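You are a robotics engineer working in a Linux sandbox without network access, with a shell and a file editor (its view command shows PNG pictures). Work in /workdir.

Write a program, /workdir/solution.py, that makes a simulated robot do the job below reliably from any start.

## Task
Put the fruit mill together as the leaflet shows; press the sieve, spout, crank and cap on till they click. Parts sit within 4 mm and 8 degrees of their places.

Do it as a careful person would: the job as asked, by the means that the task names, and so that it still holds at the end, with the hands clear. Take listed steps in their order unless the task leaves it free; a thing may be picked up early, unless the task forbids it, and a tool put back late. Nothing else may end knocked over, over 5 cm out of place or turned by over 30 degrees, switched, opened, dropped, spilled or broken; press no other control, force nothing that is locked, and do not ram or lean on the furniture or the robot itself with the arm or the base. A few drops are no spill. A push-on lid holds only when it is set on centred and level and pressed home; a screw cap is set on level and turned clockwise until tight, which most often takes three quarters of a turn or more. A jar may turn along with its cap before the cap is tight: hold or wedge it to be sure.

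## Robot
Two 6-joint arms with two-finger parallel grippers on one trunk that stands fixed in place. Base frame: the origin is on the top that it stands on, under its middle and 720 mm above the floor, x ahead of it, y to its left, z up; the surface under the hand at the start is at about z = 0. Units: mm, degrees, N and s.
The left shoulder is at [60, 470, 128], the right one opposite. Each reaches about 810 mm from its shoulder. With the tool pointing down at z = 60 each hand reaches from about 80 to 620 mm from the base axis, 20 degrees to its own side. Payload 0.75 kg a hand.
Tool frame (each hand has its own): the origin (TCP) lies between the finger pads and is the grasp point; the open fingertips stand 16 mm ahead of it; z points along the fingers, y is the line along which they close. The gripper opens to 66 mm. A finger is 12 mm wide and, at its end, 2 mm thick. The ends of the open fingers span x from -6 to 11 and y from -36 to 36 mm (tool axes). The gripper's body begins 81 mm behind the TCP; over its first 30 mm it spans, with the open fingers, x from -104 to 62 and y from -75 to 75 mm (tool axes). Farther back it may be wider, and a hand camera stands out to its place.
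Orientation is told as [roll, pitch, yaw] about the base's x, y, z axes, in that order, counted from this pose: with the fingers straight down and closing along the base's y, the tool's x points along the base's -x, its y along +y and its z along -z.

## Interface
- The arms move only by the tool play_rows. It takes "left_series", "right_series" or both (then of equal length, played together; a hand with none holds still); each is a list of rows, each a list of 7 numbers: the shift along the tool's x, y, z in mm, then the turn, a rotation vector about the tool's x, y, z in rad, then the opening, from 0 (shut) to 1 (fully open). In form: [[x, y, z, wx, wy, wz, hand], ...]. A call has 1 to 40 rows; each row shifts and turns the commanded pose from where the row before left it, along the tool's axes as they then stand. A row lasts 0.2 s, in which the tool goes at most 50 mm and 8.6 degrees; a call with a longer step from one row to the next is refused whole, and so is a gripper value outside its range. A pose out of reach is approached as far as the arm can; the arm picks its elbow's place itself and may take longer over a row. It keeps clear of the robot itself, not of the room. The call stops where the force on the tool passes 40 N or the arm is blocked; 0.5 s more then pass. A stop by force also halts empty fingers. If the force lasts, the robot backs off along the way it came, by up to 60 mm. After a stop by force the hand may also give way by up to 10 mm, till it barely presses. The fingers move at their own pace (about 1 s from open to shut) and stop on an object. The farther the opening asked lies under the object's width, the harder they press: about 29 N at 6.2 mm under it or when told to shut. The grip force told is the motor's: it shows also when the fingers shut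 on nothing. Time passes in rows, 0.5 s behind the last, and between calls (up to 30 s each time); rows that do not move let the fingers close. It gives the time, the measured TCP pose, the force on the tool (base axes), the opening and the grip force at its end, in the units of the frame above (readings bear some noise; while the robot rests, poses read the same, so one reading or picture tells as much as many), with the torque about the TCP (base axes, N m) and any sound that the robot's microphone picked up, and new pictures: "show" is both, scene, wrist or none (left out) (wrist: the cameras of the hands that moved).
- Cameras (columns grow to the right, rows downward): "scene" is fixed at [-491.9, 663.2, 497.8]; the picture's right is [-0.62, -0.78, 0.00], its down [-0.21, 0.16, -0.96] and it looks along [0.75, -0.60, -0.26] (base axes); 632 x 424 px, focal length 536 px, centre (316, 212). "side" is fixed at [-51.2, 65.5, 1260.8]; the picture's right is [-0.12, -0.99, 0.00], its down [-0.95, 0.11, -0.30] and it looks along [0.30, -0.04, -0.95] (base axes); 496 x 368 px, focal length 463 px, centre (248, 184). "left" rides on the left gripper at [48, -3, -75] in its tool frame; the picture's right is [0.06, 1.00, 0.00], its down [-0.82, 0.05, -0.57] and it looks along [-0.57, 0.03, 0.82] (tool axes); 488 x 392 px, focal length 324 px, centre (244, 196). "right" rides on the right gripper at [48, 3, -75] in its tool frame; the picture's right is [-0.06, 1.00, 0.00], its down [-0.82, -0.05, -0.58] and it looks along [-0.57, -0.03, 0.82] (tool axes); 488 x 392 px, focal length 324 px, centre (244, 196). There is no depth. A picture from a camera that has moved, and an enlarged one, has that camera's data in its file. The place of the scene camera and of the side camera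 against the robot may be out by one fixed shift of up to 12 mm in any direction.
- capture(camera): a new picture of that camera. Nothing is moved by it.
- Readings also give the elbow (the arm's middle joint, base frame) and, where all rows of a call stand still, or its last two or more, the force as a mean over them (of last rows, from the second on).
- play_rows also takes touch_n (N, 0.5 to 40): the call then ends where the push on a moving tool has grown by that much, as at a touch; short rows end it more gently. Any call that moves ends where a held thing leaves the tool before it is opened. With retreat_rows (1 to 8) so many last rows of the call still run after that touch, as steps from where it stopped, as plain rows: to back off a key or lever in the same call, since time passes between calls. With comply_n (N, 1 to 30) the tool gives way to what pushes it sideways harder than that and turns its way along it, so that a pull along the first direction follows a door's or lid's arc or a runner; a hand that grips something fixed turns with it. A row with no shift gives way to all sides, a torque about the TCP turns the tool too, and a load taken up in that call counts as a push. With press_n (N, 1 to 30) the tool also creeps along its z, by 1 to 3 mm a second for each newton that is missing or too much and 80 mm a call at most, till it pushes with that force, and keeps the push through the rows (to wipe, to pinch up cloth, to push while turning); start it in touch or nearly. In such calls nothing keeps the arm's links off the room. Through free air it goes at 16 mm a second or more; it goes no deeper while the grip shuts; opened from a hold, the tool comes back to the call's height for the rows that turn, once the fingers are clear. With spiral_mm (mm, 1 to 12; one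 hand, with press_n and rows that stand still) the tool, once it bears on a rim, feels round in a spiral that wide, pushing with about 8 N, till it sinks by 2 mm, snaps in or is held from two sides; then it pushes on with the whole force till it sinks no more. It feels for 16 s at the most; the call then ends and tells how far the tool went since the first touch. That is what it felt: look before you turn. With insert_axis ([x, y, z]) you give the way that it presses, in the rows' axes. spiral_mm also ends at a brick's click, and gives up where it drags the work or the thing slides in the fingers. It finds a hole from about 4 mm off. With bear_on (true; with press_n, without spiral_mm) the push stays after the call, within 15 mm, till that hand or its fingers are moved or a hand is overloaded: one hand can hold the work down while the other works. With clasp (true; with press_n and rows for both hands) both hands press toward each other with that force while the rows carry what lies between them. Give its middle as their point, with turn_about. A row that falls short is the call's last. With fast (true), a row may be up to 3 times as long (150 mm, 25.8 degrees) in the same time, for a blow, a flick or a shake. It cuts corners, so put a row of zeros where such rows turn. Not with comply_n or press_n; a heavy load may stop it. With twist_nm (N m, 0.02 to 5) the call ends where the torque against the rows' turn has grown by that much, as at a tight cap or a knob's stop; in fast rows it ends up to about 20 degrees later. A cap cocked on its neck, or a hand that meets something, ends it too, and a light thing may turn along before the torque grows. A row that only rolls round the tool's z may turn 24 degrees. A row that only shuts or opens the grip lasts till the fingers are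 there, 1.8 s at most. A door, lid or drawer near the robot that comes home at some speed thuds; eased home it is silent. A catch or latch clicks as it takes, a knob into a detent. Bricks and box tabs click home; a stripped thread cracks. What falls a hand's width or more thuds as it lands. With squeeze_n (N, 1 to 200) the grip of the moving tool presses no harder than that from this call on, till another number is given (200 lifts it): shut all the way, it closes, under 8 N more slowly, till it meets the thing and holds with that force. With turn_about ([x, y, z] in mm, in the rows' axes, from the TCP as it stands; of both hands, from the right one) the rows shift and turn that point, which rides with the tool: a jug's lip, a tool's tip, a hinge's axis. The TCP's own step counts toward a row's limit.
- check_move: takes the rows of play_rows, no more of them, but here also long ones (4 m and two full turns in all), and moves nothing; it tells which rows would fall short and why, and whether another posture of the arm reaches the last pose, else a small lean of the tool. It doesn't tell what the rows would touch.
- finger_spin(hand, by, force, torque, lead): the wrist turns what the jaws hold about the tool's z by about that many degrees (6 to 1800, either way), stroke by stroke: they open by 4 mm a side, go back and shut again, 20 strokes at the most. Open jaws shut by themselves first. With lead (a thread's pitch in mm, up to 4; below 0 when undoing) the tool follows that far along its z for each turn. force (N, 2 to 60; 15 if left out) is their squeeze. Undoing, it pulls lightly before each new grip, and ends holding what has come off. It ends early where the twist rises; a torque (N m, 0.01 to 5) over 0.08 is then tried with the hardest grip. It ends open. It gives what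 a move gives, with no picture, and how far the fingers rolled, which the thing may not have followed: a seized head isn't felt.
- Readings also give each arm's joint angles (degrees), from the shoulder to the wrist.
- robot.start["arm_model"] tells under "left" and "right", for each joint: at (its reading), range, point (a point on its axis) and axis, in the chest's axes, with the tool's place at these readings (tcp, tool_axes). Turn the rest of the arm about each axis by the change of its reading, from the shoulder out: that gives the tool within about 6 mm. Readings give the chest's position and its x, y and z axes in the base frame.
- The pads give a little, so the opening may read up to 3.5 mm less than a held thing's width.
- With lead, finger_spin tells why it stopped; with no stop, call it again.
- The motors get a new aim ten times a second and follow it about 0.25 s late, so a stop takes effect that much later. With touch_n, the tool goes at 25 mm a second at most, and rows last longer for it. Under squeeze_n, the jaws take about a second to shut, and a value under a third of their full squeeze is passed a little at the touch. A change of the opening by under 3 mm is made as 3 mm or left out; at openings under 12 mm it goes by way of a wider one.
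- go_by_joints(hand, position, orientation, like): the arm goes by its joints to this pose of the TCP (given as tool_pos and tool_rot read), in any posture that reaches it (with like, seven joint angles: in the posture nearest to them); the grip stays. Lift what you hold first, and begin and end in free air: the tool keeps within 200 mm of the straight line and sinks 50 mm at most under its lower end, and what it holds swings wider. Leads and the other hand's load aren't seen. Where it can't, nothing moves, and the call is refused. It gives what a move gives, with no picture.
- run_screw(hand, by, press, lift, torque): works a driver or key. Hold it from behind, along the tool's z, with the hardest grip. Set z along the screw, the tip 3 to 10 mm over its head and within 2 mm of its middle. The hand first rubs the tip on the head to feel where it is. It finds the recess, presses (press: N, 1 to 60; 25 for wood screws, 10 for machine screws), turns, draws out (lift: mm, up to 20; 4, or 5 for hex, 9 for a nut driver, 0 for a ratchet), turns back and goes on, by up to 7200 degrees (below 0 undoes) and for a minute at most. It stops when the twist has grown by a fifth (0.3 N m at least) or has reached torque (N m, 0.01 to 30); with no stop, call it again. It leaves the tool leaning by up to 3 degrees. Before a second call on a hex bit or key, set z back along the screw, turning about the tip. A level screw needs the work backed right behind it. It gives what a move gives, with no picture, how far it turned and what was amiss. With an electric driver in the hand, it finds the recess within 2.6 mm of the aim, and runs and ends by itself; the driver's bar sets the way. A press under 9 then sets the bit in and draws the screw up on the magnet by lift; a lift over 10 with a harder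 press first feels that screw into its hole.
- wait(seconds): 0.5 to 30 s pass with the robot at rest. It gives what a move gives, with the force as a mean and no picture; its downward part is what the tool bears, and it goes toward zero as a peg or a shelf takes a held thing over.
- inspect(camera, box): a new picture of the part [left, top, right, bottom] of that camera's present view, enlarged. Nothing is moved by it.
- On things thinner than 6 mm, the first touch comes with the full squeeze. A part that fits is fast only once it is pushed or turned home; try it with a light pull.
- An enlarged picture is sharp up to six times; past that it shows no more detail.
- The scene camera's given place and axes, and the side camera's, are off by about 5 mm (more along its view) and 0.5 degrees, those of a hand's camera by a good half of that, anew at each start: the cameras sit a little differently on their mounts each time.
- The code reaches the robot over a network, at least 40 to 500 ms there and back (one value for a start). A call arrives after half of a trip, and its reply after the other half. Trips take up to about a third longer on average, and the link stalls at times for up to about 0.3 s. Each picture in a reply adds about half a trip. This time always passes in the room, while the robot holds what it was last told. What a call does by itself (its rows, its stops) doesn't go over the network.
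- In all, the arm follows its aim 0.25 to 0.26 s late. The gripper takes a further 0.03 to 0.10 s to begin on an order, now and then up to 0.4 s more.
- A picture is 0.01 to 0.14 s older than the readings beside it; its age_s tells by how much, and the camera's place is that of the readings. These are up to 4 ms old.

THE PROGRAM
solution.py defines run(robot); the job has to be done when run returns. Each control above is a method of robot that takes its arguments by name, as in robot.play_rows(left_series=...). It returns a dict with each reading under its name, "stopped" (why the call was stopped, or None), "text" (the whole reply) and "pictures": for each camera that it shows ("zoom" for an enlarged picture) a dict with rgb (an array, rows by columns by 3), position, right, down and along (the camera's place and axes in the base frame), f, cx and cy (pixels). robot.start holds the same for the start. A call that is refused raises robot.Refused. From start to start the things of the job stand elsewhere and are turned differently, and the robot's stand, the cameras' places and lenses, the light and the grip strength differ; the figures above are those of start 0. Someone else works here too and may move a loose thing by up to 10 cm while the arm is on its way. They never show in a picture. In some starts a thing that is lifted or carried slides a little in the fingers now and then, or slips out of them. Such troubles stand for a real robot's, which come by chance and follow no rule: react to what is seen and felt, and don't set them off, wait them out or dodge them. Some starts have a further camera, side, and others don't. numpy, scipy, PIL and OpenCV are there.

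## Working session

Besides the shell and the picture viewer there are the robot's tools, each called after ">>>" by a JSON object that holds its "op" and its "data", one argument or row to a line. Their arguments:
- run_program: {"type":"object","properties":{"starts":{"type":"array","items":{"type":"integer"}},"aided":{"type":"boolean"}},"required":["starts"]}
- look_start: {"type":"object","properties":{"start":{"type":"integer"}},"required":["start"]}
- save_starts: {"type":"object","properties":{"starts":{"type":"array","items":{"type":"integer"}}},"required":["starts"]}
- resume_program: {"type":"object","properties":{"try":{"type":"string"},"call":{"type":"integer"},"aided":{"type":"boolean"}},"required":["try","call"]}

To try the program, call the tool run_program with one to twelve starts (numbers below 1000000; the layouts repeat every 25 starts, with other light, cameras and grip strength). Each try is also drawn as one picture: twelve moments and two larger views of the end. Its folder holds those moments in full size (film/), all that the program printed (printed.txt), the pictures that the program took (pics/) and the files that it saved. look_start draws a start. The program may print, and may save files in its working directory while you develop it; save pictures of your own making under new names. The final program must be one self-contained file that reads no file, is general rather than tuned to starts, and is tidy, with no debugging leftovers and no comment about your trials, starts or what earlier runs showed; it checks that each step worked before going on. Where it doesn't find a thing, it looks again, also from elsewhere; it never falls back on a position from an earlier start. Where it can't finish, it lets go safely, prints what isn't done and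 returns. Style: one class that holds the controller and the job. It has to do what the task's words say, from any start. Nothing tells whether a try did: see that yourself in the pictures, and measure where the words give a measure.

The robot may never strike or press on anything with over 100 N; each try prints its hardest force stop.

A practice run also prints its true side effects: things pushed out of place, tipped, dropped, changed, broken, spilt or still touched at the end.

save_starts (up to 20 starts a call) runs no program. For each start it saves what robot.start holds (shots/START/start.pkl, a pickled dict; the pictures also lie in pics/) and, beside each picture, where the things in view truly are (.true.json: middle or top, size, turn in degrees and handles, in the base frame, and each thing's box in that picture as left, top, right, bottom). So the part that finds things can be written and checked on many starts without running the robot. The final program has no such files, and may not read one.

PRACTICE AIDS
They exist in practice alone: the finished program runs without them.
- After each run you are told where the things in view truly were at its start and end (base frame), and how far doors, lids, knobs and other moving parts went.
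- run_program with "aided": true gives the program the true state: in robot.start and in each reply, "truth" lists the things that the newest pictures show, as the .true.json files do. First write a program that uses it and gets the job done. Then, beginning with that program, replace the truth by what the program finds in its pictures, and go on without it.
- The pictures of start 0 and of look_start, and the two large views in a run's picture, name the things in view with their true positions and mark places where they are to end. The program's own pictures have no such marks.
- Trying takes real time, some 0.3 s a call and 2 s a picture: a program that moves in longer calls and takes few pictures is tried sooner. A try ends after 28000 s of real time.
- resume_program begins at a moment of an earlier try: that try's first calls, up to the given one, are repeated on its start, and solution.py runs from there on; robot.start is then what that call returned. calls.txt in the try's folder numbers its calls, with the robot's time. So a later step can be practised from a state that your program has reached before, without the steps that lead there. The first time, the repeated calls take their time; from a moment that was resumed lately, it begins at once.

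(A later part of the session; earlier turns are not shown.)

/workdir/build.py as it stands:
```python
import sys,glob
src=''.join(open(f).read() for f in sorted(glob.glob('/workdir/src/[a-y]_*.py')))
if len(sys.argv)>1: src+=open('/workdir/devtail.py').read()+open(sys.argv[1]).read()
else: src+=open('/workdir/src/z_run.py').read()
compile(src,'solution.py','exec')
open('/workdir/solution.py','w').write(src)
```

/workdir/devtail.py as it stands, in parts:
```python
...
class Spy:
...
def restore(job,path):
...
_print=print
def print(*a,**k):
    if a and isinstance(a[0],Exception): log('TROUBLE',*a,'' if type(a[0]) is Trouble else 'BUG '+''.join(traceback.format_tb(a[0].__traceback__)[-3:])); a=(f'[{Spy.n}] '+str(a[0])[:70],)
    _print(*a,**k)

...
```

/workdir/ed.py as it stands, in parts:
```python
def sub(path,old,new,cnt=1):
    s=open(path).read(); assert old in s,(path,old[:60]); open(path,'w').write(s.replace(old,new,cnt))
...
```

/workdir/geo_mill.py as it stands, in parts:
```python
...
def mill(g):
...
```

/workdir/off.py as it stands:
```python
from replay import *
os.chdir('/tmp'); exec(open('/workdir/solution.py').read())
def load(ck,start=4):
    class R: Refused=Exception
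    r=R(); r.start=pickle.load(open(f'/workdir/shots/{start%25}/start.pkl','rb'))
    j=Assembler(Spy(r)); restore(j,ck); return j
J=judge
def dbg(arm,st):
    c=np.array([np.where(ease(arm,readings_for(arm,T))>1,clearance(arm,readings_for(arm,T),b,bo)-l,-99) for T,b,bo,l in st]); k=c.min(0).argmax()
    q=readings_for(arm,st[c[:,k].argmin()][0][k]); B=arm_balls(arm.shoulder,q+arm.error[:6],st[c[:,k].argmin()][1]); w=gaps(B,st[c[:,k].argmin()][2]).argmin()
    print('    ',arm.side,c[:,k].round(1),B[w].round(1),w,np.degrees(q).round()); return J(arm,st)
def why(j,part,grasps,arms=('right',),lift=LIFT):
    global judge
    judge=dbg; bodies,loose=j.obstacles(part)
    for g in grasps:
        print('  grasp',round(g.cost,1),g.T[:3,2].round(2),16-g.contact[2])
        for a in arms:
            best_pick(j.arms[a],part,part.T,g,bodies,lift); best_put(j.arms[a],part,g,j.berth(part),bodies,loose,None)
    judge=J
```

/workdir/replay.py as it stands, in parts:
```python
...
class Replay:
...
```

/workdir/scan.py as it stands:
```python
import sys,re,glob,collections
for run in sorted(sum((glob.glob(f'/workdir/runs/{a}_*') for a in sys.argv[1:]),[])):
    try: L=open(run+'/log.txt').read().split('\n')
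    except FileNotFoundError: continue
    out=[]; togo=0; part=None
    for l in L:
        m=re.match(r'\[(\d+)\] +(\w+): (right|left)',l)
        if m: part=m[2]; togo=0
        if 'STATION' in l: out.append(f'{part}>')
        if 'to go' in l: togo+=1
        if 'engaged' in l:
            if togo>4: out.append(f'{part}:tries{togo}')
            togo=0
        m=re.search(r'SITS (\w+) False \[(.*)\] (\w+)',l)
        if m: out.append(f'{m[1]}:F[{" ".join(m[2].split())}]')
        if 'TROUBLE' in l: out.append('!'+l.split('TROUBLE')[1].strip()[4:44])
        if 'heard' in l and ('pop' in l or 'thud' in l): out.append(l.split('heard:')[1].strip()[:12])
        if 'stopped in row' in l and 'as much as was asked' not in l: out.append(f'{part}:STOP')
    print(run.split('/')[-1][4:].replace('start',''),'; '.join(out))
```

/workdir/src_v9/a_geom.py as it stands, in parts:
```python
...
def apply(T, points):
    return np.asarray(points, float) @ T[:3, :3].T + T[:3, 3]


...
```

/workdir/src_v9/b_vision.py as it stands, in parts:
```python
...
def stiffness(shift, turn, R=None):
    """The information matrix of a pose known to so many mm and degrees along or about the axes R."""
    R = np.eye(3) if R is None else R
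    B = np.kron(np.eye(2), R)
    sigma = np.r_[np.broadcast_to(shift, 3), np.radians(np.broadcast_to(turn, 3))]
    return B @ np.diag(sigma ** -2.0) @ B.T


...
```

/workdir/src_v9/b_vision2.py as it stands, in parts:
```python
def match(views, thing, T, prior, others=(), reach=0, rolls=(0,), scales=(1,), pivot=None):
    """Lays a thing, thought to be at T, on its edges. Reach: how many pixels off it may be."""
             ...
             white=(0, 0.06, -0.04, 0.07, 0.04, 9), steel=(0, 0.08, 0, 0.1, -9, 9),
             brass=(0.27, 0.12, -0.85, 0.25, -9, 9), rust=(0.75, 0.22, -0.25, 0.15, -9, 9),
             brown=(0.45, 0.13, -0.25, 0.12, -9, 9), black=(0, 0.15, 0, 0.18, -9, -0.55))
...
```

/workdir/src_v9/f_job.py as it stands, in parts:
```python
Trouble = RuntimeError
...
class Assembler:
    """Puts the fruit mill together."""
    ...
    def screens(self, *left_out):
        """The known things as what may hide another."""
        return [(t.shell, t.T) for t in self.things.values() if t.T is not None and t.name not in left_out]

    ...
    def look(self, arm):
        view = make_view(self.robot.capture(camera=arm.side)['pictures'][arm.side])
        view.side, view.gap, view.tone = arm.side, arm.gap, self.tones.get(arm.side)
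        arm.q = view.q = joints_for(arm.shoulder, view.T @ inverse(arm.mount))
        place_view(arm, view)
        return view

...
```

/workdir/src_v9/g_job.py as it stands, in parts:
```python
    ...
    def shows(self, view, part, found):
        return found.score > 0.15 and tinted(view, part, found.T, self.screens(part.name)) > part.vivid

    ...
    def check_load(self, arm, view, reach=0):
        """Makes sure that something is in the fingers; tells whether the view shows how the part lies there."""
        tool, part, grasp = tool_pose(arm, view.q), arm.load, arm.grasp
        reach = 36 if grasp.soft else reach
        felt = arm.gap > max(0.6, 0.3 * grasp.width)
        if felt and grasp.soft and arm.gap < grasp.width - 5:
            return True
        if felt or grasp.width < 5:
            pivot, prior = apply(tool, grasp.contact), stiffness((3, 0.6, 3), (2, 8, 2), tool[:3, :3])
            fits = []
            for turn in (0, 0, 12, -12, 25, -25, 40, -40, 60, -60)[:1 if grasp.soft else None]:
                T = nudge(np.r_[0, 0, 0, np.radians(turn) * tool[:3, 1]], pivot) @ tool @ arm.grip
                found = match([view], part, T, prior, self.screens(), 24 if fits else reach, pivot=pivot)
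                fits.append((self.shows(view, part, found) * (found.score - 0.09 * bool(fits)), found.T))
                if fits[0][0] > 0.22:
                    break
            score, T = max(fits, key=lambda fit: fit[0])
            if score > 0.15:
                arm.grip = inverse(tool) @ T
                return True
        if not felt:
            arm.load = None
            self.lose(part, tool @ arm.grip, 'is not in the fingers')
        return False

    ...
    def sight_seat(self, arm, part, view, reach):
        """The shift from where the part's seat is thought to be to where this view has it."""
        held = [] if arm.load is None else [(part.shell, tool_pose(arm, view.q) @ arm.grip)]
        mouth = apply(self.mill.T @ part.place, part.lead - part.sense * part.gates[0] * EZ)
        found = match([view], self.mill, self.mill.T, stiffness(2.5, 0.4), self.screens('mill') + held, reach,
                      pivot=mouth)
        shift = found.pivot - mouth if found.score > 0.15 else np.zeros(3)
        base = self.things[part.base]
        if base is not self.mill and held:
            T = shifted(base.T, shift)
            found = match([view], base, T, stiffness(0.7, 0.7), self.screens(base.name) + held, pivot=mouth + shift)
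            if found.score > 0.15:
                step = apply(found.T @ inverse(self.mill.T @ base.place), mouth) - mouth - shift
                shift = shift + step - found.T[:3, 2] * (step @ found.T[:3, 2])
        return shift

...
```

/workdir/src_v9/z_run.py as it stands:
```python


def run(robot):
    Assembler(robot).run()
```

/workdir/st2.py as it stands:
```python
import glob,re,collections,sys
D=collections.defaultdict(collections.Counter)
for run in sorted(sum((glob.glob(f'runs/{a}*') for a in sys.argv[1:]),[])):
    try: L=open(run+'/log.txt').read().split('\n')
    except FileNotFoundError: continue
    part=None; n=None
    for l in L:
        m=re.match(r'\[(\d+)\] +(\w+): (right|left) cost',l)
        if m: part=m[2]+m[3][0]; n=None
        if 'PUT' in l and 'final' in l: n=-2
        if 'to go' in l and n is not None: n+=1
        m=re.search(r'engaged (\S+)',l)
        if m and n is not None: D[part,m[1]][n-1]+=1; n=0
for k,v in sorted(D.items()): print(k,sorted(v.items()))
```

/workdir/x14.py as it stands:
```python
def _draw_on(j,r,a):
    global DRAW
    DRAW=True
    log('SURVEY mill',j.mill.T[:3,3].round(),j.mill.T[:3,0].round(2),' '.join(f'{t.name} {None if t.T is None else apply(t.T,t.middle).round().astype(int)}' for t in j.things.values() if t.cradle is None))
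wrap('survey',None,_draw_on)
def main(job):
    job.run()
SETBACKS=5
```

```bash
cd /workdir && python3 - <<'E'
from ed import *
sub(V,"brass=(0.27, 0.12, -0.85, 0.25, -9, 9)","brass=(0.35, 0.16, -1.13, 0.39, -9, 9)") if 'brass=(0.27' in open(V).read() else sub('/workdir/src/b_vision2.py',"brass=(0.27, 0.12, -0.85, 0.25, -9, 9)","brass=(0.35, 0.16, -1.13, 0.39, -9, 9)")
sub(G,'''                fits.append((self.shows(view, part, found) * (found.score - 0.09 * bool(fits)), found.T))
''','''                shown = self.shows(view, part, found) or felt and not grasp.soft and found.score > 0.4
                fits.append((shown * (found.score - 0.09 * bool(fits)), found.T))
''')
sub(G,'''        found = match([view], self.mill, self.mill.T, stiffness(2.5, 0.4), self.screens('mill') + held, reach,
                      pivot=mouth)
        shift =''','''        prior, others = stiffness(2.5, 0.4), self.screens('mill') + held
        found = match([view], self.mill, self.mill.T, prior, others, reach, pivot=mouth)
        if found.score < 0.2 and found.points > 80:
            farther = match([view], self.mill, self.mill.T, prior, others, 40, pivot=mouth)
            if farther.score > max(found.score + 0.08, 0.2):
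                found = farther
            elif found.score < 0.12 and held and not part.standing:
                raise Trouble(f'the seat of the {part.name} is not where it should be')
        shift =''')
E
grep -n brass src/b_vision2.py; cat replay.py; grep -n "def look(" -A22 src/f_job.py
```

```text
42:             brass=(0.35, 0.16, -1.13, 0.39, -9, 9), rust=(0.75, 0.22, -0.25, 0.15, -9, 9),
import pickle,sys,os,json,glob,numpy as np
from PIL import Image
sys.path.insert(0,'/workdir')
def pic(png):
    p=json.load(open(png[:-4]+'.json')); p['rgb']=np.array(Image.open(png).convert('RGB')); return p
class Replay:
    class Refused(Exception): pass
    def __init__(s,run):
        s.run=glob.glob(f'/workdir/runs/{run}_*' if '_' not in run else f'/workdir/runs/{run}')[0]
        s.rec=pickle.load(open(s.run+'/rec.pkl','rb')); s.k=0
        n=sum(r[1]=='capture' for r in s.rec); s.pics=sorted(glob.glob(s.run+'/pics/*.png'),key=lambda f:int(f.split('/')[-1].split('_')[0]))[-n:]
        s.pic_of=dict(zip([r[0] for r in s.rec if r[1]=='capture'],s.pics))
        n=int(s.run.split('start')[-1])
        f=s.run+'/start.pkl'
        s.start=pickle.load(open(f if os.path.exists(f) else f'/workdir/shots/{n}/start.pkl','rb'))
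    def __getattr__(s,name):
        def f(**kw):
            n,k,a,r=s.rec[s.k]; s.k+=1
            assert k==name,('diverged',n,k,name)
            r=dict(r)
            if k=='capture': r['pictures']={a['camera']:pic(s.pic_of[n])}
            return r
        return f
189:    def look(self, arm):
190-        view = make_view(self.robot.capture(camera=arm.side)['pictures'][arm.side])
191-        view.side, view.gap, view.tone = arm.side, arm.gap, self.tones.get(arm.side)
192-        arm.q = view.q = joints_for(arm.shoulder, view.T @ inverse(arm.mount))
193-        place_view(arm, view)
194-        return view
195-
196-    def look_round(self, arm, attempt):
197-        """Views from all the arm's lookouts; on later attempts the camera is turned other ways."""
198-        views = []
199-        for *place, turn in LOOKOUTS[arm.side]:
200-            self.travel(arm, self.lookout(arm, (*place, np.clip(turn + (0, 50, -50)[attempt % 3], -140, 140))))
201-            views.append(self.look(arm))
202-        return views
203-
204-    def sight_mill(self, view, reach):
205-        """Refines the arm's errors and the mill's pose by one more view of it."""
206-        arm = self.arms[view.side]
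207-        place_view(arm, view)
208-        found = match([view], self.mill, self.mill.T, stiffness(30, 5), self.screens('mill'), reach,
209-                      (-6, -3, 0, 3, 6), (0.96, 1, 1.04))
210-        if found.score > 0.22 and found.points > 200:
211-            self.sightings.append(sighting(arm, view, found))
```

```bash
cd /workdir && python3 build.py x14.py && cat > t62.py <<'E'
exec(open('/workdir/off.py').read())
from replay import Replay
r=Replay('073_start270'); job=Assembler(Spy(r)); restore(job,r.run+'/ck_spout.pkl')
arm=job.arms['left']; part=job.things['collar']; part.T=None; arm.gap=22.1
for n in (264,268,271,276):
    r.k=n-1; view=job.look(arm)
    for reach in (12,40):
        f=match([view],job.mill,job.mill.T,stiffness(2.5,0.4),job.screens('mill'),reach,pivot=apply(job.mill.T@part.place,part.lead))
        _print(n,reach,round(f.score,2),f.points,(f.pivot-apply(job.mill.T@part.place,part.lead)).round(1))
    try: _print(job.sight_seat(arm,part,view,12))
    except Trouble as e: _print(e)
E
python3 t62.py
```

```text
264 12 0.09 174 [-6.6 -0.3 -0.7]
264 40 0.36 140 [-9.6  0.  -4.8]
[-9.47  0.04 -4.79]
268 12 0.07 187 [-5.1 -1.4 -0.8]
268 40 0.28 160 [-9.5  0.6 -4.8]
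[-9.36  0.49 -4.75]
271 12 0.05 183 [-4.6 -0.3  0.3]
271 40 0.31 141 [-9.5  0.1 -4.8]
[-9.33  0.04 -4.78]
276 12 0.35 189 [-9.4  0.  -4.5]
276 40 0.35 189 [-9.4  0.  -4.4]
[-9.23 -0.02 -4.52]
```

>>> {"op": "run_program", "data": {
  "starts": [295,275,276,277,278,279]
}}

```text
start 295: the program ran to its end; ended at 976 s after 441 calls; force stops 0; side effects: none; picture: runs/074_start295/film.png
truly, at the start (base frame, mm): pulp bowl middle [159.0, -222.0, 24.0], turned -130.0 degrees; peel cup middle [397.0, -213.0, 26.0], turned 11.0 degrees; auger middle [175.0, 96.0, 40.0], turned -105.0 degrees; mill seal middle [355.0, 141.0, 40.0], turned -22.0 degrees; brass collar middle [331.0, 89.0, 40.0], turned -134.0 degrees; hopper middle [493.0, -452.0, 37.0], turned 124.0 degrees; pusher middle [136.0, -322.0, 49.0], turned -18.0 degrees; cone sieve middle [262.0, 132.0, 40.0], turned 79.0 degrees; peel spout middle [245.0, 32.0, 40.0], turned 79.0 degrees; crank middle [370.0, 7.0, 41.0], turned -10.0 degrees; crank cap middle [411.0, 85.0, 40.0], turned 84.0 degrees; drying rack middle [300.0, 74.0, 17.0], turned -100.0 degrees; spindle middle [285.0, 257.0, 65.0], turned -90.0 degrees; wing nut middle [365.0, 254.0, 19.0], turned -90.0 degrees; leaflet middle [584.0, -160.0, 133.0], turned -90.0 degrees; hopper holder middle [375.0, -455.0, 11.0], turned -90.0 degrees
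truly, at the end (base frame, mm): pulp bowl middle [303.0, -216.0, 32.0], turned 124.0 degrees; peel cup middle [305.0, -293.0, 34.0], turned 160.0 degrees; auger middle [305.0, -156.0, 104.0], turned 180.0 degrees; brass collar middle [305.0, -94.0, 104.0], turned -180.0 degrees; hopper middle [305.0, -137.0, 168.0], turned -114.0 degrees; pusher middle [306.0, -138.0, 186.0], turned 142.0 degrees; cone sieve middle [305.0, -214.0, 105.0], turned 12.0 degrees; peel spout middle [305.0, -264.0, 105.0], turned 1.0 degrees; crank middle [304.0, -56.0, 72.0], turned -2.0 degrees; crank cap middle [305.0, -63.0, 104.0], turned -1.0 degrees; spindle middle [285.0, 257.0, 65.0], turned -90.0 degrees; drain disc middle [280.0, 372.0, 13.0], turned -90.0 degrees; hopper holder middle [375.0, -455.0, 11.0], turned -90.0 degrees; press handle middle [365.0, 362.0, 17.0], turned -90.0 degrees; parts board middle [318.0, 322.0, 20.0], turned -90.0 degrees; washer middle [195.0, 317.0, 19.0], turned -90.0 degrees
The mill is put together.
calls 441 real 566

start 275: the program ran to its end; ended at 1048 s after 424 calls; force stops 0; side effects: none; picture: runs/074_start275/film.png
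truly, at the start (base frame, mm): pulp bowl middle [463.0, -277.0, 24.0], turned 107.0 degrees; peel cup middle [222.0, -488.0, 26.0], turned -63.0 degrees; auger middle [173.0, -11.0, 40.0], turned -88.0 degrees; mill seal middle [332.0, 85.0, 40.0], turned -5.0 degrees; brass collar middle [324.0, 29.0, 40.0], turned -117.0 degrees; hopper middle [584.0, -547.0, 37.0], turned -8.0 degrees; pusher middle [186.0, -245.0, 49.0], turned 77.0 degrees; cone sieve middle [246.0, 49.0, 40.0], turned 96.0 degrees; peel spout middle [259.0, -51.0, 40.0], turned 96.0 degrees; crank middle [386.0, -38.0, 41.0], turned 8.0 degrees; crank cap middle [402.0, 49.0, 40.0], turned 101.0 degrees; leaflet middle [634.0, 502.0, 133.0], turned -90.0 degrees; press handle middle [415.0, 312.0, 17.0], turned -90.0 degrees; drain disc middle [330.0, 322.0, 13.0], turned -90.0 degrees; hopper holder middle [425.0, -505.0, 11.0], turned -90.0 degrees; washer middle [245.0, 332.0, 19.0], turned -90.0 degrees
truly, at the end (base frame, mm): pulp bowl middle [353.0, -266.0, 32.0], turned 177.0 degrees; peel cup middle [355.0, -341.0, 34.0], turned 80.0 degrees; auger middle [355.0, -206.0, 104.0], turned -180.0 degrees; mill seal middle [355.0, -217.0, 104.0], turned -1.0 degrees; brass collar middle [355.0, -144.0, 104.0], turned 180.0 degrees; hopper middle [354.0, -187.0, 168.0], turned 177.0 degrees; pusher middle [354.0, -188.0, 186.0], turned -113.0 degrees; cone sieve middle [355.0, -264.0, 105.0], turned 1.0 degrees; peel spout middle [355.0, -314.0, 105.0], turned 2.0 degrees; crank middle [354.0, -106.0, 72.0], turned -4.0 degrees; crank cap middle [355.0, -113.0, 104.0], turned -46.0 degrees; washer middle [245.0, 332.0, 19.0], turned -90.0 degrees; hopper holder middle [425.0, -505.0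, 11.0], turned -90.0 degrees; drain disc middle [330.0, 322.0, 13.0], turned -90.0 degrees; spindle middle [335.0, 207.0, 65.0], turned -90.0 degrees; press basket middle [295.0, 687.0, 38.0], turned -90.0 degrees
The mill is put together.
calls 424 real 599

start 276: the program ran to its end; ended at 984 s after 459 calls; force stops 0; side effects: none; picture: runs/074_start276/film.png
truly, at the start (base frame, mm): pulp bowl middle [266.0, -413.0, 24.0], turned 37.0 degrees; peel cup middle [225.0, -215.0, 26.0], turned 86.0 degrees; auger middle [168.0, 90.0, 40.0], turned -99.0 degrees; mill seal middle [343.0, 154.0, 40.0], turned -16.0 degrees; brass collar middle [324.0, 100.0, 40.0], turned -128.0 degrees; hopper middle [431.0, -201.0, 37.0], turned 151.0 degrees; pusher middle [176.0, -283.0, 49.0], turned -174.0 degrees; cone sieve middle [251.0, 135.0, 40.0], turned 85.0 degrees; peel spout middle [245.0, 35.0, 40.0], turned 85.0 degrees; crank middle [372.0, 23.0, 41.0], turned -4.0 degrees; crank cap middle [405.0, 105.0, 40.0], turned 90.0 degrees; drying rack middle [296.0, 82.0, 17.0], turned -94.0 degrees; spindle middle [335.0, 257.0, 65.0], turned -90.0 degrees; wing nut middle [250.0, 254.0, 19.0], turned -90.0 degrees; hopper holder middle [425.0, -455.0, 11.0], turned -90.0 degrees; wing nut middle [415.0, 254.0, 19.0], turned -90.0 degrees
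truly, at the end (base frame, mm): pulp bowl middle [354.0, -215.0, 32.0], turned 101.0 degrees; peel cup middle [356.0, -291.0, 34.0], turned 176.0 degrees; auger middle [355.0, -155.0, 104.0], turned -180.0 degrees; mill seal middle [355.0, -167.0, 104.0], turned 159.0 degrees; brass collar middle [355.0, -93.0, 104.0], turned -180.0 degrees; hopper middle [354.0, -136.0, 168.0], turned 76.0 degrees; pusher middle [353.0, -135.0, 186.0], turned 106.0 degrees; cone sieve middle [355.0, -214.0, 105.0], turned 179.0 degrees; peel spout middle [355.0, -264.0, 105.0], turned 174.0 degrees; crank middle [355.0, -55.0, 72.0], turned -171.0 degrees; crank cap middle [355.0, -63.0, 104.0], turned -179.0 degrees; washer middle [245.0, 382.0, 19.0], turned -90.0 degrees; spindle middle [335.0, 257.0, 65.0], turned -90.0 degrees; drain disc middle [330.0, 372.0, 13.0], turned -90.0 degrees; hopper holder middle [425.0, -455.0, 11.0], turned -90.0 degrees; press handle middle [415.0, 362.0, 17.0], turned -90.0 degrees
The mill is put together.
calls 459 real 599

start 277: the program ran to its end; ended at 1106 s after 472 calls; force stops 0; side effects: none; picture: runs/074_start277/film.png
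truly, at the start (base frame, mm): pulp bowl middle [240.0, -186.0, 24.0], turned 175.0 degrees; peel cup middle [260.0, -396.0, 26.0], turned -135.0 degrees; auger middle [145.0, -4.0, 40.0], turned -85.0 degrees; mill seal middle [298.0, 101.0, 40.0], turned -2.0 degrees; brass collar middle [294.0, 44.0, 40.0], turned -113.0 degrees; hopper middle [524.0, -531.0, 37.0], turned 33.0 degrees; pusher middle [181.0, -358.0, 49.0], turned -162.0 degrees; cone sieve middle [214.0, 61.0, 40.0], turned 99.0 degrees; peel spout middle [233.0, -39.0, 40.0], turned 99.0 degrees; crank middle [359.0, -19.0, 41.0], turned 11.0 degrees; crank cap middle [371.0, 69.0, 40.0], turned 104.0 degrees; leaflet middle [634.0, 502.0, 133.0], turned -90.0 degrees; press handle middle [415.0, 312.0, 17.0], turned -90.0 degrees; drain disc middle [330.0, 322.0, 13.0], turned -90.0 degrees; cross beam middle [490.0, 272.0, 31.0], turned -90.0 degrees; spindle middle [335.0, 207.0, 65.0], turned -90.0 degrees
truly, at the end (base frame, mm): pulp bowl middle [356.0, -265.0, 32.0], turned -130.0 degrees; peel cup middle [356.0, -341.0, 34.0], turned -65.0 degrees; auger middle [355.0, -206.0, 104.0], turned -180.0 degrees; mill seal middle [355.0, -217.0, 104.0], turned 93.0 degrees; brass collar middle [355.0, -144.0, 104.0], turned 180.0 degrees; hopper middle [355.0, -185.0, 168.0], turned 26.0 degrees; pusher middle [354.0, -185.0, 186.0], turned 67.0 degrees; cone sieve middle [355.0, -264.0, 105.0], turned 0.0 degrees; peel spout middle [355.0, -314.0, 105.0], turned 148.0 degrees; crank middle [354.0, -106.0, 72.0], turned -5.0 degrees; crank cap middle [355.0, -113.0, 104.0], turned 0.0 degrees; hopper holder middle [425.0, -505.0, 11.0], turned -90.0 degrees; drain disc middle [330.0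, 322.0, 13.0], turned -90.0 degrees; spindle middle [335.0, 207.0, 65.0], turned -90.0 degrees; press handle middle [415.0, 312.0, 17.0], turned -90.0 degrees; press basket middle [295.0, 687.0, 38.0], turned -90.0 degrees
The mill is put together.
calls 472 real 635

start 278: the program ran to its end; ended at 957 s after 430 calls; force stops 0; side effects: none; picture: runs/074_start278/film.png
truly, at the start (base frame, mm): pulp bowl middle [134.0, -261.0, 24.0], turned -14.0 degrees; peel cup middle [249.0, -198.0, 26.0], turned 95.0 degrees; auger middle [217.0, 22.0, 40.0], turned -94.0 degrees; mill seal middle [385.0, 101.0, 40.0], turned -11.0 degrees; brass collar middle [371.0, 46.0, 40.0], turned -122.0 degrees; hopper middle [414.0, -481.0, 45.0], turned -53.0 degrees; pusher middle [457.0, -374.0, 49.0], turned 165.0 degrees; cone sieve middle [295.0, 74.0, 40.0], turned 90.0 degrees; peel spout middle [298.0, -26.0, 40.0], turned 90.0 degrees; crank middle [426.0, -27.0, 41.0], turned 2.0 degrees; crank cap middle [451.0, 58.0, 40.0], turned 95.0 degrees; leaflet middle [634.0, 502.0, 133.0], turned -90.0 degrees; press handle middle [415.0, 312.0, 17.0], turned -90.0 degrees; drain disc middle [330.0, 322.0, 13.0], turned -90.0 degrees; washer middle [245.0, 332.0, 19.0], turned -90.0 degrees; cross beam middle [490.0, 272.0, 31.0], turned -90.0 degrees
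truly, at the end (base frame, mm): pulp bowl middle [355.0, -264.0, 32.0], turned -155.0 degrees; peel cup middle [355.0, -341.0, 34.0], turned 134.0 degrees; auger middle [355.0, -206.0, 104.0], turned -180.0 degrees; mill seal middle [355.0, -217.0, 104.0], turned 7.0 degrees; brass collar middle [355.0, -144.0, 104.0], turned -180.0 degrees; hopper middle [354.0, -186.0, 168.0], turned -155.0 degrees; pusher middle [353.0, -187.0, 186.0], turned 105.0 degrees; cone sieve middle [355.0, -264.0, 105.0], turned 175.0 degrees; peel spout middle [355.0, -314.0, 105.0], turned 178.0 degrees; crank middle [354.0, -106.0, 72.0], turned -6.0 degrees; crank cap middle [355.0, -113.0, 104.0], turned -179.0 degrees; washer middle [245.0, 332.0, 19.0], turned -90.0 degrees; hopper holder middle [416.0, -501.0, 11.0], turned -114.0 degrees; drain disc middle [330.0, 322.0, 13.0], turned -90.0 degrees; spindle middle [335.0, 207.0, 65.0], turned -90.0 degrees; press handle middle [415.0, 312.0, 17.0], turned -90.0 degrees
[44] the bowl is not where it was seen
The mill is put together.
calls 430 real 579

start 279: the program ran to its end; ended at 991 s after 403 calls; force stops 0; side effects: none; picture: runs/074_start279/film.png
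truly, at the start (base frame, mm): pulp bowl middle [256.0, -447.0, 24.0], turned 40.0 degrees; peel cup middle [472.0, -373.0, 26.0], turned -40.0 degrees; auger middle [228.0, 12.0, 40.0], turned -100.0 degrees; mill seal middle [404.0, 73.0, 40.0], turned -17.0 degrees; brass collar middle [385.0, 19.0, 40.0], turned -129.0 degrees; hopper middle [206.0, -304.0, 37.0], turned -111.0 degrees; pusher middle [490.0, -277.0, 49.0], turned 127.0 degrees; cone sieve middle [312.0, 56.0, 40.0], turned 84.0 degrees; peel spout middle [304.0, -45.0, 40.0], turned 84.0 degrees; crank middle [431.0, -58.0, 41.0], turned -4.0 degrees; crank cap middle [465.0, 23.0, 40.0], turned 89.0 degrees; leaflet middle [634.0, 502.0, 133.0], turned -90.0 degrees; press handle middle [415.0, 312.0, 17.0], turned -90.0 degrees; drain disc middle [330.0, 322.0, 13.0], turned -90.0 degrees; washer middle [245.0, 332.0, 19.0], turned -90.0 degrees; cross beam middle [490.0, 272.0, 31.0], turned -90.0 degrees
truly, at the end (base frame, mm): pulp bowl middle [354.0, -264.0, 32.0], turned 101.0 degrees; peel cup middle [355.0, -341.0, 34.0], turned 90.0 degrees; auger middle [355.0, -206.0, 104.0], turned -180.0 degrees; mill seal middle [355.0, -217.0, 104.0], turned 180.0 degrees; brass collar middle [355.0, -144.0, 104.0], turned -180.0 degrees; hopper middle [354.0, -186.0, 168.0], turned 94.0 degrees; pusher middle [354.0, -186.0, 186.0], turned 77.0 degrees; cone sieve middle [355.0, -264.0, 105.0], turned 9.0 degrees; peel spout middle [355.0, -314.0, 105.0], turned 1.0 degrees; crank middle [354.0, -106.0, 72.0], turned -4.0 degrees; crank cap middle [355.0, -113.0, 104.0], turned 0.0 degrees; washer middle [245.0, 332.0, 19.0], turned -90.0 degrees; hopper holder middle [425.0, -505.0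, 11.0], turned -90.0 degrees; drain disc middle [330.0, 322.0, 13.0], turned -90.0 degrees; spindle middle [335.0, 207.0, 65.0], turned -90.0 degrees; press handle middle [415.0, 312.0, 17.0], turned -90.0 degrees
The mill is put together.
calls 403 real 583
```

```bash
cd /workdir && python3 scan.py 074; python3 st2.py 073 074 | grep spout; python3 -c "
import pickle
L=pickle.load(open('layouts.pkl','rb')); print(L[3].get('hopper holder'))"; grep SURVEY runs/074_start278/log.txt | cut -c1-250; grep "SITS seal" runs/074_start295/log.txt; ls runs/074_start295/film | tail -3
```

```text
275 crank:tries5
276 hopper>; seal:F[3. 1.2 0.8]; crank:tries7
277 collar:F[8.3 0.7 2.6]; pusher:F[3.1 3.2 0.4]
278 !bowl is not where it was seen; collar:F[3.9 0.9 2.2]
279 
295 
('spoutr', '12.4') [(0, 12)]
{'name': 'hopper holder', 'centre': [416.0, -501.0, 11.0], 'size': [90.0, 160.0, 22.0], 'yaw': -114.0, 'tilt': 0, 'foot_top_z': [0.0, 22.0]}
[40] SURVEY mill [ 351. -182.    0.] [-0.01 -1.   -0.  ] mill [ 350 -259   76] leaflet [ 600 -212  133] rack [350  17  18] holder [ 402 -509   14] bowl [ 133 -263   24] cup [ 249 -204   26] hopper [ 407 -491   43] pusher [ 453 -385   48]
[173] SITS seal True [1.  1.  0.8] False
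[438] SITS seal True [0.1 0.2 1.6] False
09_737s.png
10_861s.png
11_976s.png
```

View /workdir/runs/074_start295/film.png

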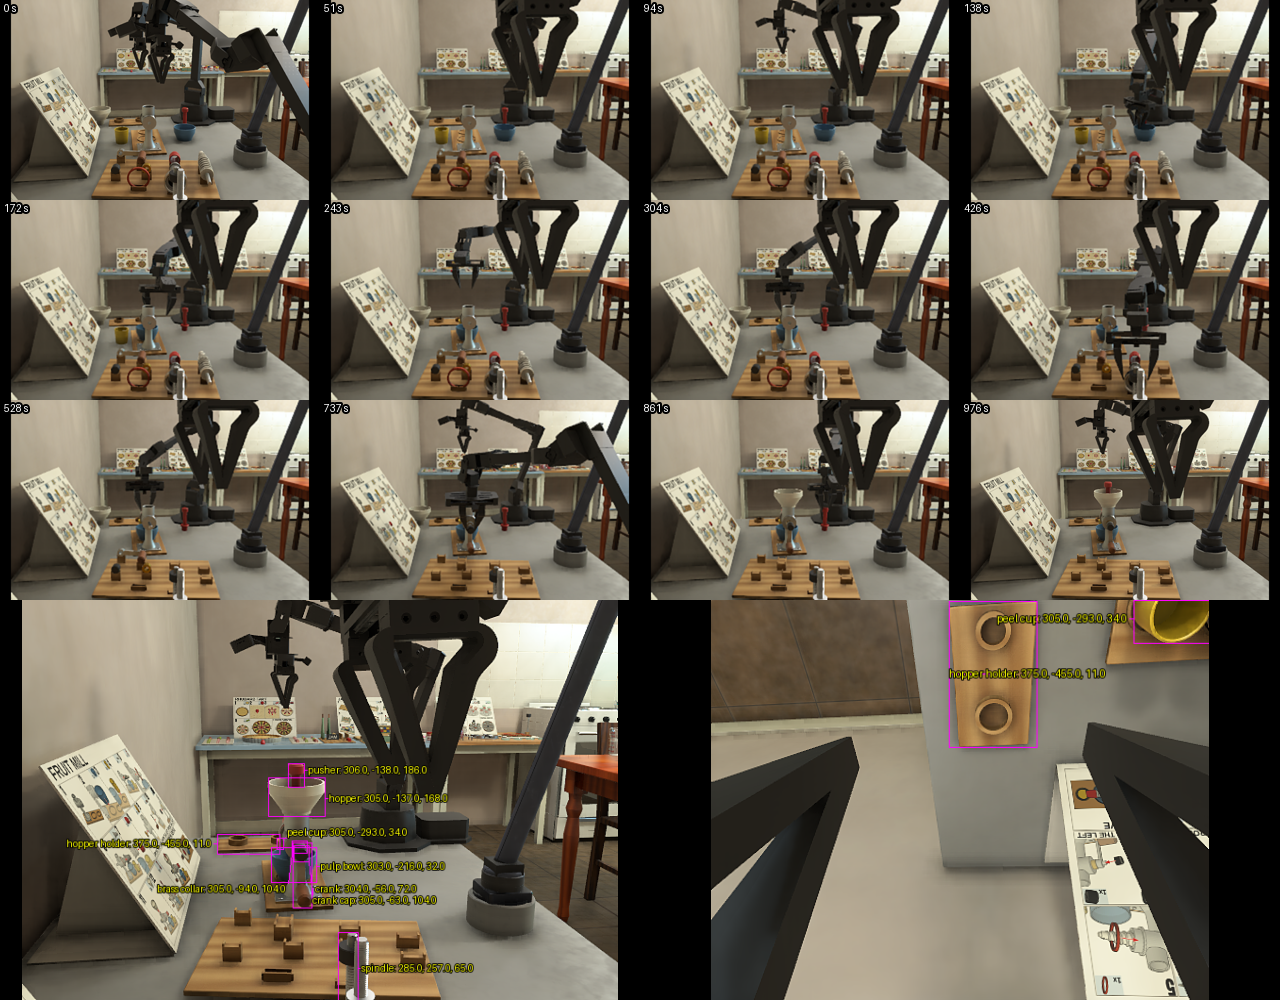

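>>> {"op": "run_program", "data": {
  "starts": [280,281,282,283,284,286]
}}

```text
start 280: the program ran to its end; ended at 1168 s after 457 calls; force stops 0; side effects: none; picture: runs/075_start280/film.png
truly, at the start (base frame, mm): pulp bowl middle [233.0, -454.0, 24.0], turned 82.0 degrees; peel cup middle [217.0, -299.0, 26.0], turned -94.0 degrees; auger middle [211.0, -65.0, 40.0], turned -81.0 degrees; mill seal middle [357.0, 50.0, 40.0], turned 2.0 degrees; brass collar middle [357.0, -7.0, 40.0], turned -110.0 degrees; hopper middle [440.0, -417.0, 37.0], turned 164.0 degrees; pusher middle [117.0, -349.0, 49.0], turned 148.0 degrees; cone sieve middle [276.0, 4.0, 40.0], turned 103.0 degrees; peel spout middle [301.0, -94.0, 40.0], turned 103.0 degrees; crank middle [426.0, -66.0, 41.0], turned 14.0 degrees; crank cap middle [432.0, 22.0, 40.0], turned 108.0 degrees; press basket middle [295.0, 637.0, 38.0], turned -90.0 degrees; washer middle [245.0, 282.0, 19.0], turned -90.0 degrees; drain disc middle [330.0, 272.0, 13.0], turned -90.0 degrees; press handle middle [415.0, 262.0, 17.0], turned -90.0 degrees; spindle middle [335.0, 157.0, 65.0], turned -90.0 degrees
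truly, at the end (base frame, mm): pulp bowl middle [356.0, -316.0, 32.0], turned -96.0 degrees; peel cup middle [357.0, -392.0, 34.0], turned 145.0 degrees; auger middle [355.0, -255.0, 104.0], turned -180.0 degrees; mill seal middle [355.0, -266.0, 104.0], turned -178.0 degrees; brass collar middle [355.0, -194.0, 104.0], turned -180.0 degrees; hopper middle [355.0, -235.0, 168.0], turned -44.0 degrees; pusher middle [355.0, -234.0, 186.0], turned 40.0 degrees; cone sieve middle [355.0, -314.0, 105.0], turned 6.0 degrees; peel spout middle [355.0, -364.0, 105.0], turned 37.0 degrees; crank middle [357.0, -156.0, 72.0], turned -178.0 degrees; crank cap middle [355.0, -163.0, 104.0], turned -8.0 degrees; hopper holder middle [425.0, -555.0, 11.0], turned -90.0 degrees; washer middle [245.0, 282.0, 19.0], turned -90.0 degrees; drain disc middle [330.0, 272.0, 13.0], turned -90.0 degrees; press handle middle [415.0, 262.0, 17.0], turned -90.0 degrees; spindle middle [335.0, 157.0, 65.0], turned -90.0 degrees
The mill is put together.
calls 457 real 645

start 281: the program ran to its end; ended at 1112 s after 422 calls; force stops 0; side effects: none; picture: runs/075_start281/film.png
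truly, at the start (base frame, mm): pulp bowl middle [406.0, -321.0, 24.0], turned 169.0 degrees; peel cup middle [59.0, -235.0, 26.0], turned -69.0 degrees; auger middle [168.0, 68.0, 40.0], turned -90.0 degrees; mill seal middle [330.0, 159.0, 40.0], turned -7.0 degrees; brass collar middle [320.0, 102.0, 40.0], turned -119.0 degrees; hopper middle [167.0, -273.0, 37.0], turned 12.0 degrees; pusher middle [218.0, -395.0, 49.0], turned -164.0 degrees; cone sieve middle [243.0, 126.0, 40.0], turned 94.0 degrees; peel spout middle [252.0, 25.0, 40.0], turned 94.0 degrees; crank middle [380.0, 34.0, 41.0], turned 6.0 degrees; crank cap middle [399.0, 120.0, 40.0], turned 99.0 degrees; leaflet middle [584.0, 552.0, 133.0], turned -90.0 degrees; press handle middle [365.0, 362.0, 17.0], turned -90.0 degrees; cross beam middle [440.0, 322.0, 31.0], turned -90.0 degrees; drain disc middle [280.0, 372.0, 13.0], turned -90.0 degrees; spindle middle [285.0, 257.0, 65.0], turned -90.0 degrees
truly, at the end (base frame, mm): pulp bowl middle [305.0, -215.0, 32.0], turned -108.0 degrees; peel cup middle [305.0, -291.0, 34.0], turned -101.0 degrees; auger middle [305.0, -156.0, 104.0], turned 180.0 degrees; mill seal middle [305.0, -167.0, 104.0], turned -180.0 degrees; brass collar middle [305.0, -94.0, 104.0], turned -180.0 degrees; hopper middle [304.0, -136.0, 168.0], turned 3.0 degrees; pusher middle [303.0, -136.0, 186.0], turned 106.0 degrees; cone sieve middle [305.0, -214.0, 105.0], turned 179.0 degrees; peel spout middle [305.0, -264.0, 105.0], turned 179.0 degrees; crank middle [306.0, -56.0, 72.0], turned -174.0 degrees; crank cap middle [305.0, -63.0, 104.0], turned -180.0 degrees; spindle middle [285.0, 257.0, 65.0], turned -90.0 degrees; drain disc middle [280.0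, 372.0, 13.0], turned -90.0 degrees; hopper holder middle [375.0, -455.0, 11.0], turned -90.0 degrees; press handle middle [365.0, 362.0, 17.0], turned -90.0 degrees; parts board middle [318.0, 322.0, 20.0], turned -90.0 degrees
The mill is put together.
calls 422 real 623

start 282: the program ran to its end; ended at 1050 s after 466 calls; force stops 0; side effects: none; picture: runs/075_start282/film.png
truly, at the start (base frame, mm): pulp bowl middle [220.0, -389.0, 24.0], turned 98.0 degrees; peel cup middle [7.0, -245.0, 26.0], turned -74.0 degrees; auger middle [102.0, 62.0, 40.0], turned -89.0 degrees; mill seal middle [262.0, 156.0, 40.0], turned -6.0 degrees; brass collar middle [253.0, 100.0, 40.0], turned -117.0 degrees; hopper middle [387.0, -207.0, 37.0], turned -109.0 degrees; pusher middle [192.0, -218.0, 49.0], turned -18.0 degrees; cone sieve middle [175.0, 122.0, 40.0], turned 95.0 degrees; peel spout middle [187.0, 21.0, 40.0], turned 95.0 degrees; crank middle [314.0, 32.0, 41.0], turned 7.0 degrees; crank cap middle [332.0, 119.0, 40.0], turned 100.0 degrees; drying rack middle [228.0, 77.0, 17.0], turned -83.0 degrees; spindle middle [285.0, 257.0, 65.0], turned -90.0 degrees; hopper holder middle [375.0, -455.0, 11.0], turned -90.0 degrees; wing nut middle [365.0, 254.0, 19.0], turned -90.0 degrees; wing nut middle [200.0, 254.0, 19.0], turned -90.0 degrees
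truly, at the end (base frame, mm): pulp bowl middle [303.0, -215.0, 32.0], turned -134.0 degrees; peel cup middle [306.0, -293.0, 34.0], turned -174.0 degrees; auger middle [305.0, -155.0, 104.0], turned 180.0 degrees; mill seal middle [305.0, -167.0, 104.0], turned 0.0 degrees; brass collar middle [305.0, -93.0, 104.0], turned -180.0 degrees; hopper middle [305.0, -137.0, 168.0], turned 64.0 degrees; pusher middle [304.0, -137.0, 186.0], turned -78.0 degrees; cone sieve middle [305.0, -214.0, 105.0], turned 0.0 degrees; peel spout middle [305.0, -264.0, 105.0], turned 2.0 degrees; crank middle [305.0, -56.0, 72.0], turned -10.0 degrees; crank cap middle [305.0, -63.0, 104.0], turned -178.0 degrees; spindle middle [285.0, 257.0, 65.0], turned -90.0 degrees; drain disc middle [280.0, 372.0, 13.0], turned -90.0 degrees; hopper holder middle [375.0, -455.0, 11.0], turned -90.0 degrees; press handle middle [365.0, 362.0, 17.0], turned -90.0 degrees; washer middle [195.0, 382.0, 19.0], turned -90.0 degrees
The mill is put together.
calls 466 real 603

start 283: the program ran to its end; ended at 1055 s after 418 calls; force stops 0; side effects: none; picture: runs/075_start283/film.png
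truly, at the start (base frame, mm): pulp bowl middle [161.0, -105.0, 24.0], turned 173.0 degrees; peel cup middle [365.0, -363.0, 26.0], turned -72.0 degrees; auger middle [116.0, 65.0, 40.0], turned -93.0 degrees; mill seal middle [282.0, 148.0, 40.0], turned -10.0 degrees; brass collar middle [269.0, 92.0, 40.0], turned -121.0 degrees; hopper middle [403.0, -251.0, 31.0], turned 80.0 degrees; pusher middle [185.0, -303.0, 49.0], turned 49.0 degrees; cone sieve middle [193.0, 120.0, 40.0], turned 91.0 degrees; peel spout middle [198.0, 19.0, 40.0], turned 91.0 degrees; crank middle [325.0, 21.0, 41.0], turned 3.0 degrees; crank cap middle [349.0, 106.0, 40.0], turned 97.0 degrees; drying rack middle [243.0, 71.0, 17.0], turned -87.0 degrees; spindle middle [285.0, 257.0, 65.0], turned -90.0 degrees; leaflet middle [557.0, -168.0, 133.0], turned -91.0 degrees; wing nut middle [365.0, 254.0, 19.0], turned -90.0 degrees; wing nut middle [200.0, 254.0, 19.0], turned -90.0 degrees
truly, at the end (base frame, mm): pulp bowl middle [305.0, -216.0, 32.0], turned -169.0 degrees; peel cup middle [304.0, -292.0, 34.0], turned 77.0 degrees; auger middle [305.0, -156.0, 104.0], turned 180.0 degrees; mill seal middle [305.0, -167.0, 104.0], turned 0.0 degrees; brass collar middle [305.0, -94.0, 104.0], turned -180.0 degrees; hopper middle [304.0, -137.0, 168.0], turned -141.0 degrees; pusher middle [304.0, -138.0, 186.0], turned -130.0 degrees; cone sieve middle [305.0, -214.0, 105.0], turned 0.0 degrees; peel spout middle [305.0, -264.0, 105.0], turned 1.0 degrees; crank middle [304.0, -56.0, 72.0], turned -4.0 degrees; crank cap middle [305.0, -63.0, 104.0], turned -179.0 degrees; spindle middle [285.0, 257.0, 65.0], turned -90.0 degrees; hopper holder middle [375.0, -455.0, 11.0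], turned -90.0 degrees; washer middle [195.0, 382.0, 19.0], turned -90.0 degrees; parts board middle [318.0, 322.0, 20.0], turned -90.0 degrees; washer middle [195.0, 317.0, 19.0], turned -90.0 degrees
The mill is put together.
calls 418 real 585

start 284: the program ran to its end; ended at 1000 s after 450 calls; force stops 0; side effects: none; picture: runs/075_start284/film.png
truly, at the start (base frame, mm): pulp bowl middle [233.0, -467.0, 24.0], turned 5.0 degrees; peel cup middle [230.0, -308.0, 26.0], turned -66.0 degrees; auger middle [209.0, 21.0, 40.0], turned -90.0 degrees; mill seal middle [371.0, 111.0, 40.0], turned -7.0 degrees; brass collar middle [362.0, 55.0, 40.0], turned -119.0 degrees; hopper middle [475.0, -291.0, 31.0], turned -50.0 degrees; pusher middle [451.0, -434.0, 49.0], turned 101.0 degrees; cone sieve middle [284.0, 78.0, 40.0], turned 94.0 degrees; peel spout middle [294.0, -22.0, 40.0], turned 94.0 degrees; crank middle [421.0, -14.0, 41.0], turned 5.0 degrees; crank cap middle [440.0, 72.0, 40.0], turned 99.0 degrees; hopper holder middle [425.0, -505.0, 11.0], turned -90.0 degrees; leaflet middle [634.0, 502.0, 133.0], turned -90.0 degrees; press handle middle [415.0, 312.0, 17.0], turned -90.0 degrees; cross beam middle [490.0, 272.0, 31.0], turned -90.0 degrees; spindle middle [335.0, 207.0, 65.0], turned -90.0 degrees
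truly, at the end (base frame, mm): pulp bowl middle [354.0, -265.0, 32.0], turned 116.0 degrees; peel cup middle [355.0, -341.0, 34.0], turned 133.0 degrees; auger middle [355.0, -205.0, 104.0], turned 180.0 degrees; mill seal middle [355.0, -217.0, 104.0], turned -1.0 degrees; brass collar middle [355.0, -143.0, 104.0], turned 180.0 degrees; hopper middle [354.0, -186.0, 168.0], turned -18.0 degrees; pusher middle [354.0, -186.0, 186.0], turned 2.0 degrees; cone sieve middle [355.0, -264.0, 105.0], turned 172.0 degrees; peel spout middle [355.0, -314.0, 105.0], turned 177.0 degrees; crank middle [355.0, -105.0, 72.0], turned -162.0 degrees; crank cap middle [355.0, -113.0, 104.0], turned -180.0 degrees; hopper holder middle [425.0, -505.0, 11.0], turned -90.0 degrees; drain disc middle [330.0, 322.0, 13.0], turned -90.0 degrees; spindle middle [335.0, 207.0, 65.0], turned -90.0 degrees; press handle middle [415.0, 312.0, 17.0], turned -90.0 degrees; washer middle [245.0, 267.0, 19.0], turned -90.0 degrees
The mill is put together.
calls 450 real 588

start 286: the program ran to its end; ended at 922 s after 411 calls; force stops 0; side effects: none; picture: runs/075_start286/film.png
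truly, at the start (base frame, mm): pulp bowl middle [404.0, -349.0, 24.0], turned -93.0 degrees; peel cup middle [404.0, -210.0, 26.0], turned 50.0 degrees; auger middle [167.0, 87.0, 40.0], turned -97.0 degrees; mill seal middle [339.0, 157.0, 40.0], turned -14.0 degrees; brass collar middle [322.0, 102.0, 40.0], turned -126.0 degrees; hopper middle [211.0, -405.0, 37.0], turned -123.0 degrees; pusher middle [169.0, -240.0, 49.0], turned 148.0 degrees; cone sieve middle [248.0, 135.0, 40.0], turned 87.0 degrees; peel spout middle [245.0, 34.0, 40.0], turned 87.0 degrees; crank middle [373.0, 27.0, 41.0], turned -1.0 degrees; crank cap middle [402.0, 110.0, 40.0], turned 92.0 degrees; hopper holder middle [375.0, -455.0, 11.0], turned -90.0 degrees; drying rack middle [294.0, 83.0, 17.0], turned -91.0 degrees; spindle middle [285.0, 257.0, 65.0], turned -90.0 degrees; wing nut middle [200.0, 254.0, 19.0], turned -90.0 degrees; wing nut middle [365.0, 254.0, 19.0], turned -90.0 degrees
truly, at the end (base frame, mm): pulp bowl middle [303.0, -217.0, 32.0], turned -5.0 degrees; peel cup middle [304.0, -293.0, 34.0], turned 90.0 degrees; auger middle [305.0, -156.0, 104.0], turned 180.0 degrees; mill seal middle [305.0, -166.0, 104.0], turned 0.0 degrees; brass collar middle [305.0, -94.0, 104.0], turned -180.0 degrees; hopper middle [305.0, -137.0, 168.0], turned -176.0 degrees; pusher middle [306.0, -138.0, 186.0], turned -121.0 degrees; cone sieve middle [305.0, -214.0, 105.0], turned 1.0 degrees; peel spout middle [305.0, -264.0, 105.0], turned 2.0 degrees; crank middle [304.0, -56.0, 72.0], turned -3.0 degrees; crank cap middle [305.0, -63.0, 104.0], turned -179.0 degrees; spindle middle [285.0, 257.0, 65.0], turned -90.0 degrees; drain disc middle [280.0, 372.0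, 13.0], turned -90.0 degrees; hopper holder middle [375.0, -455.0, 11.0], turned -90.0 degrees; press handle middle [365.0, 362.0, 17.0], turned -90.0 degrees; parts board middle [318.0, 322.0, 20.0], turned -90.0 degrees
The mill is put together.
calls 411 real 524
```

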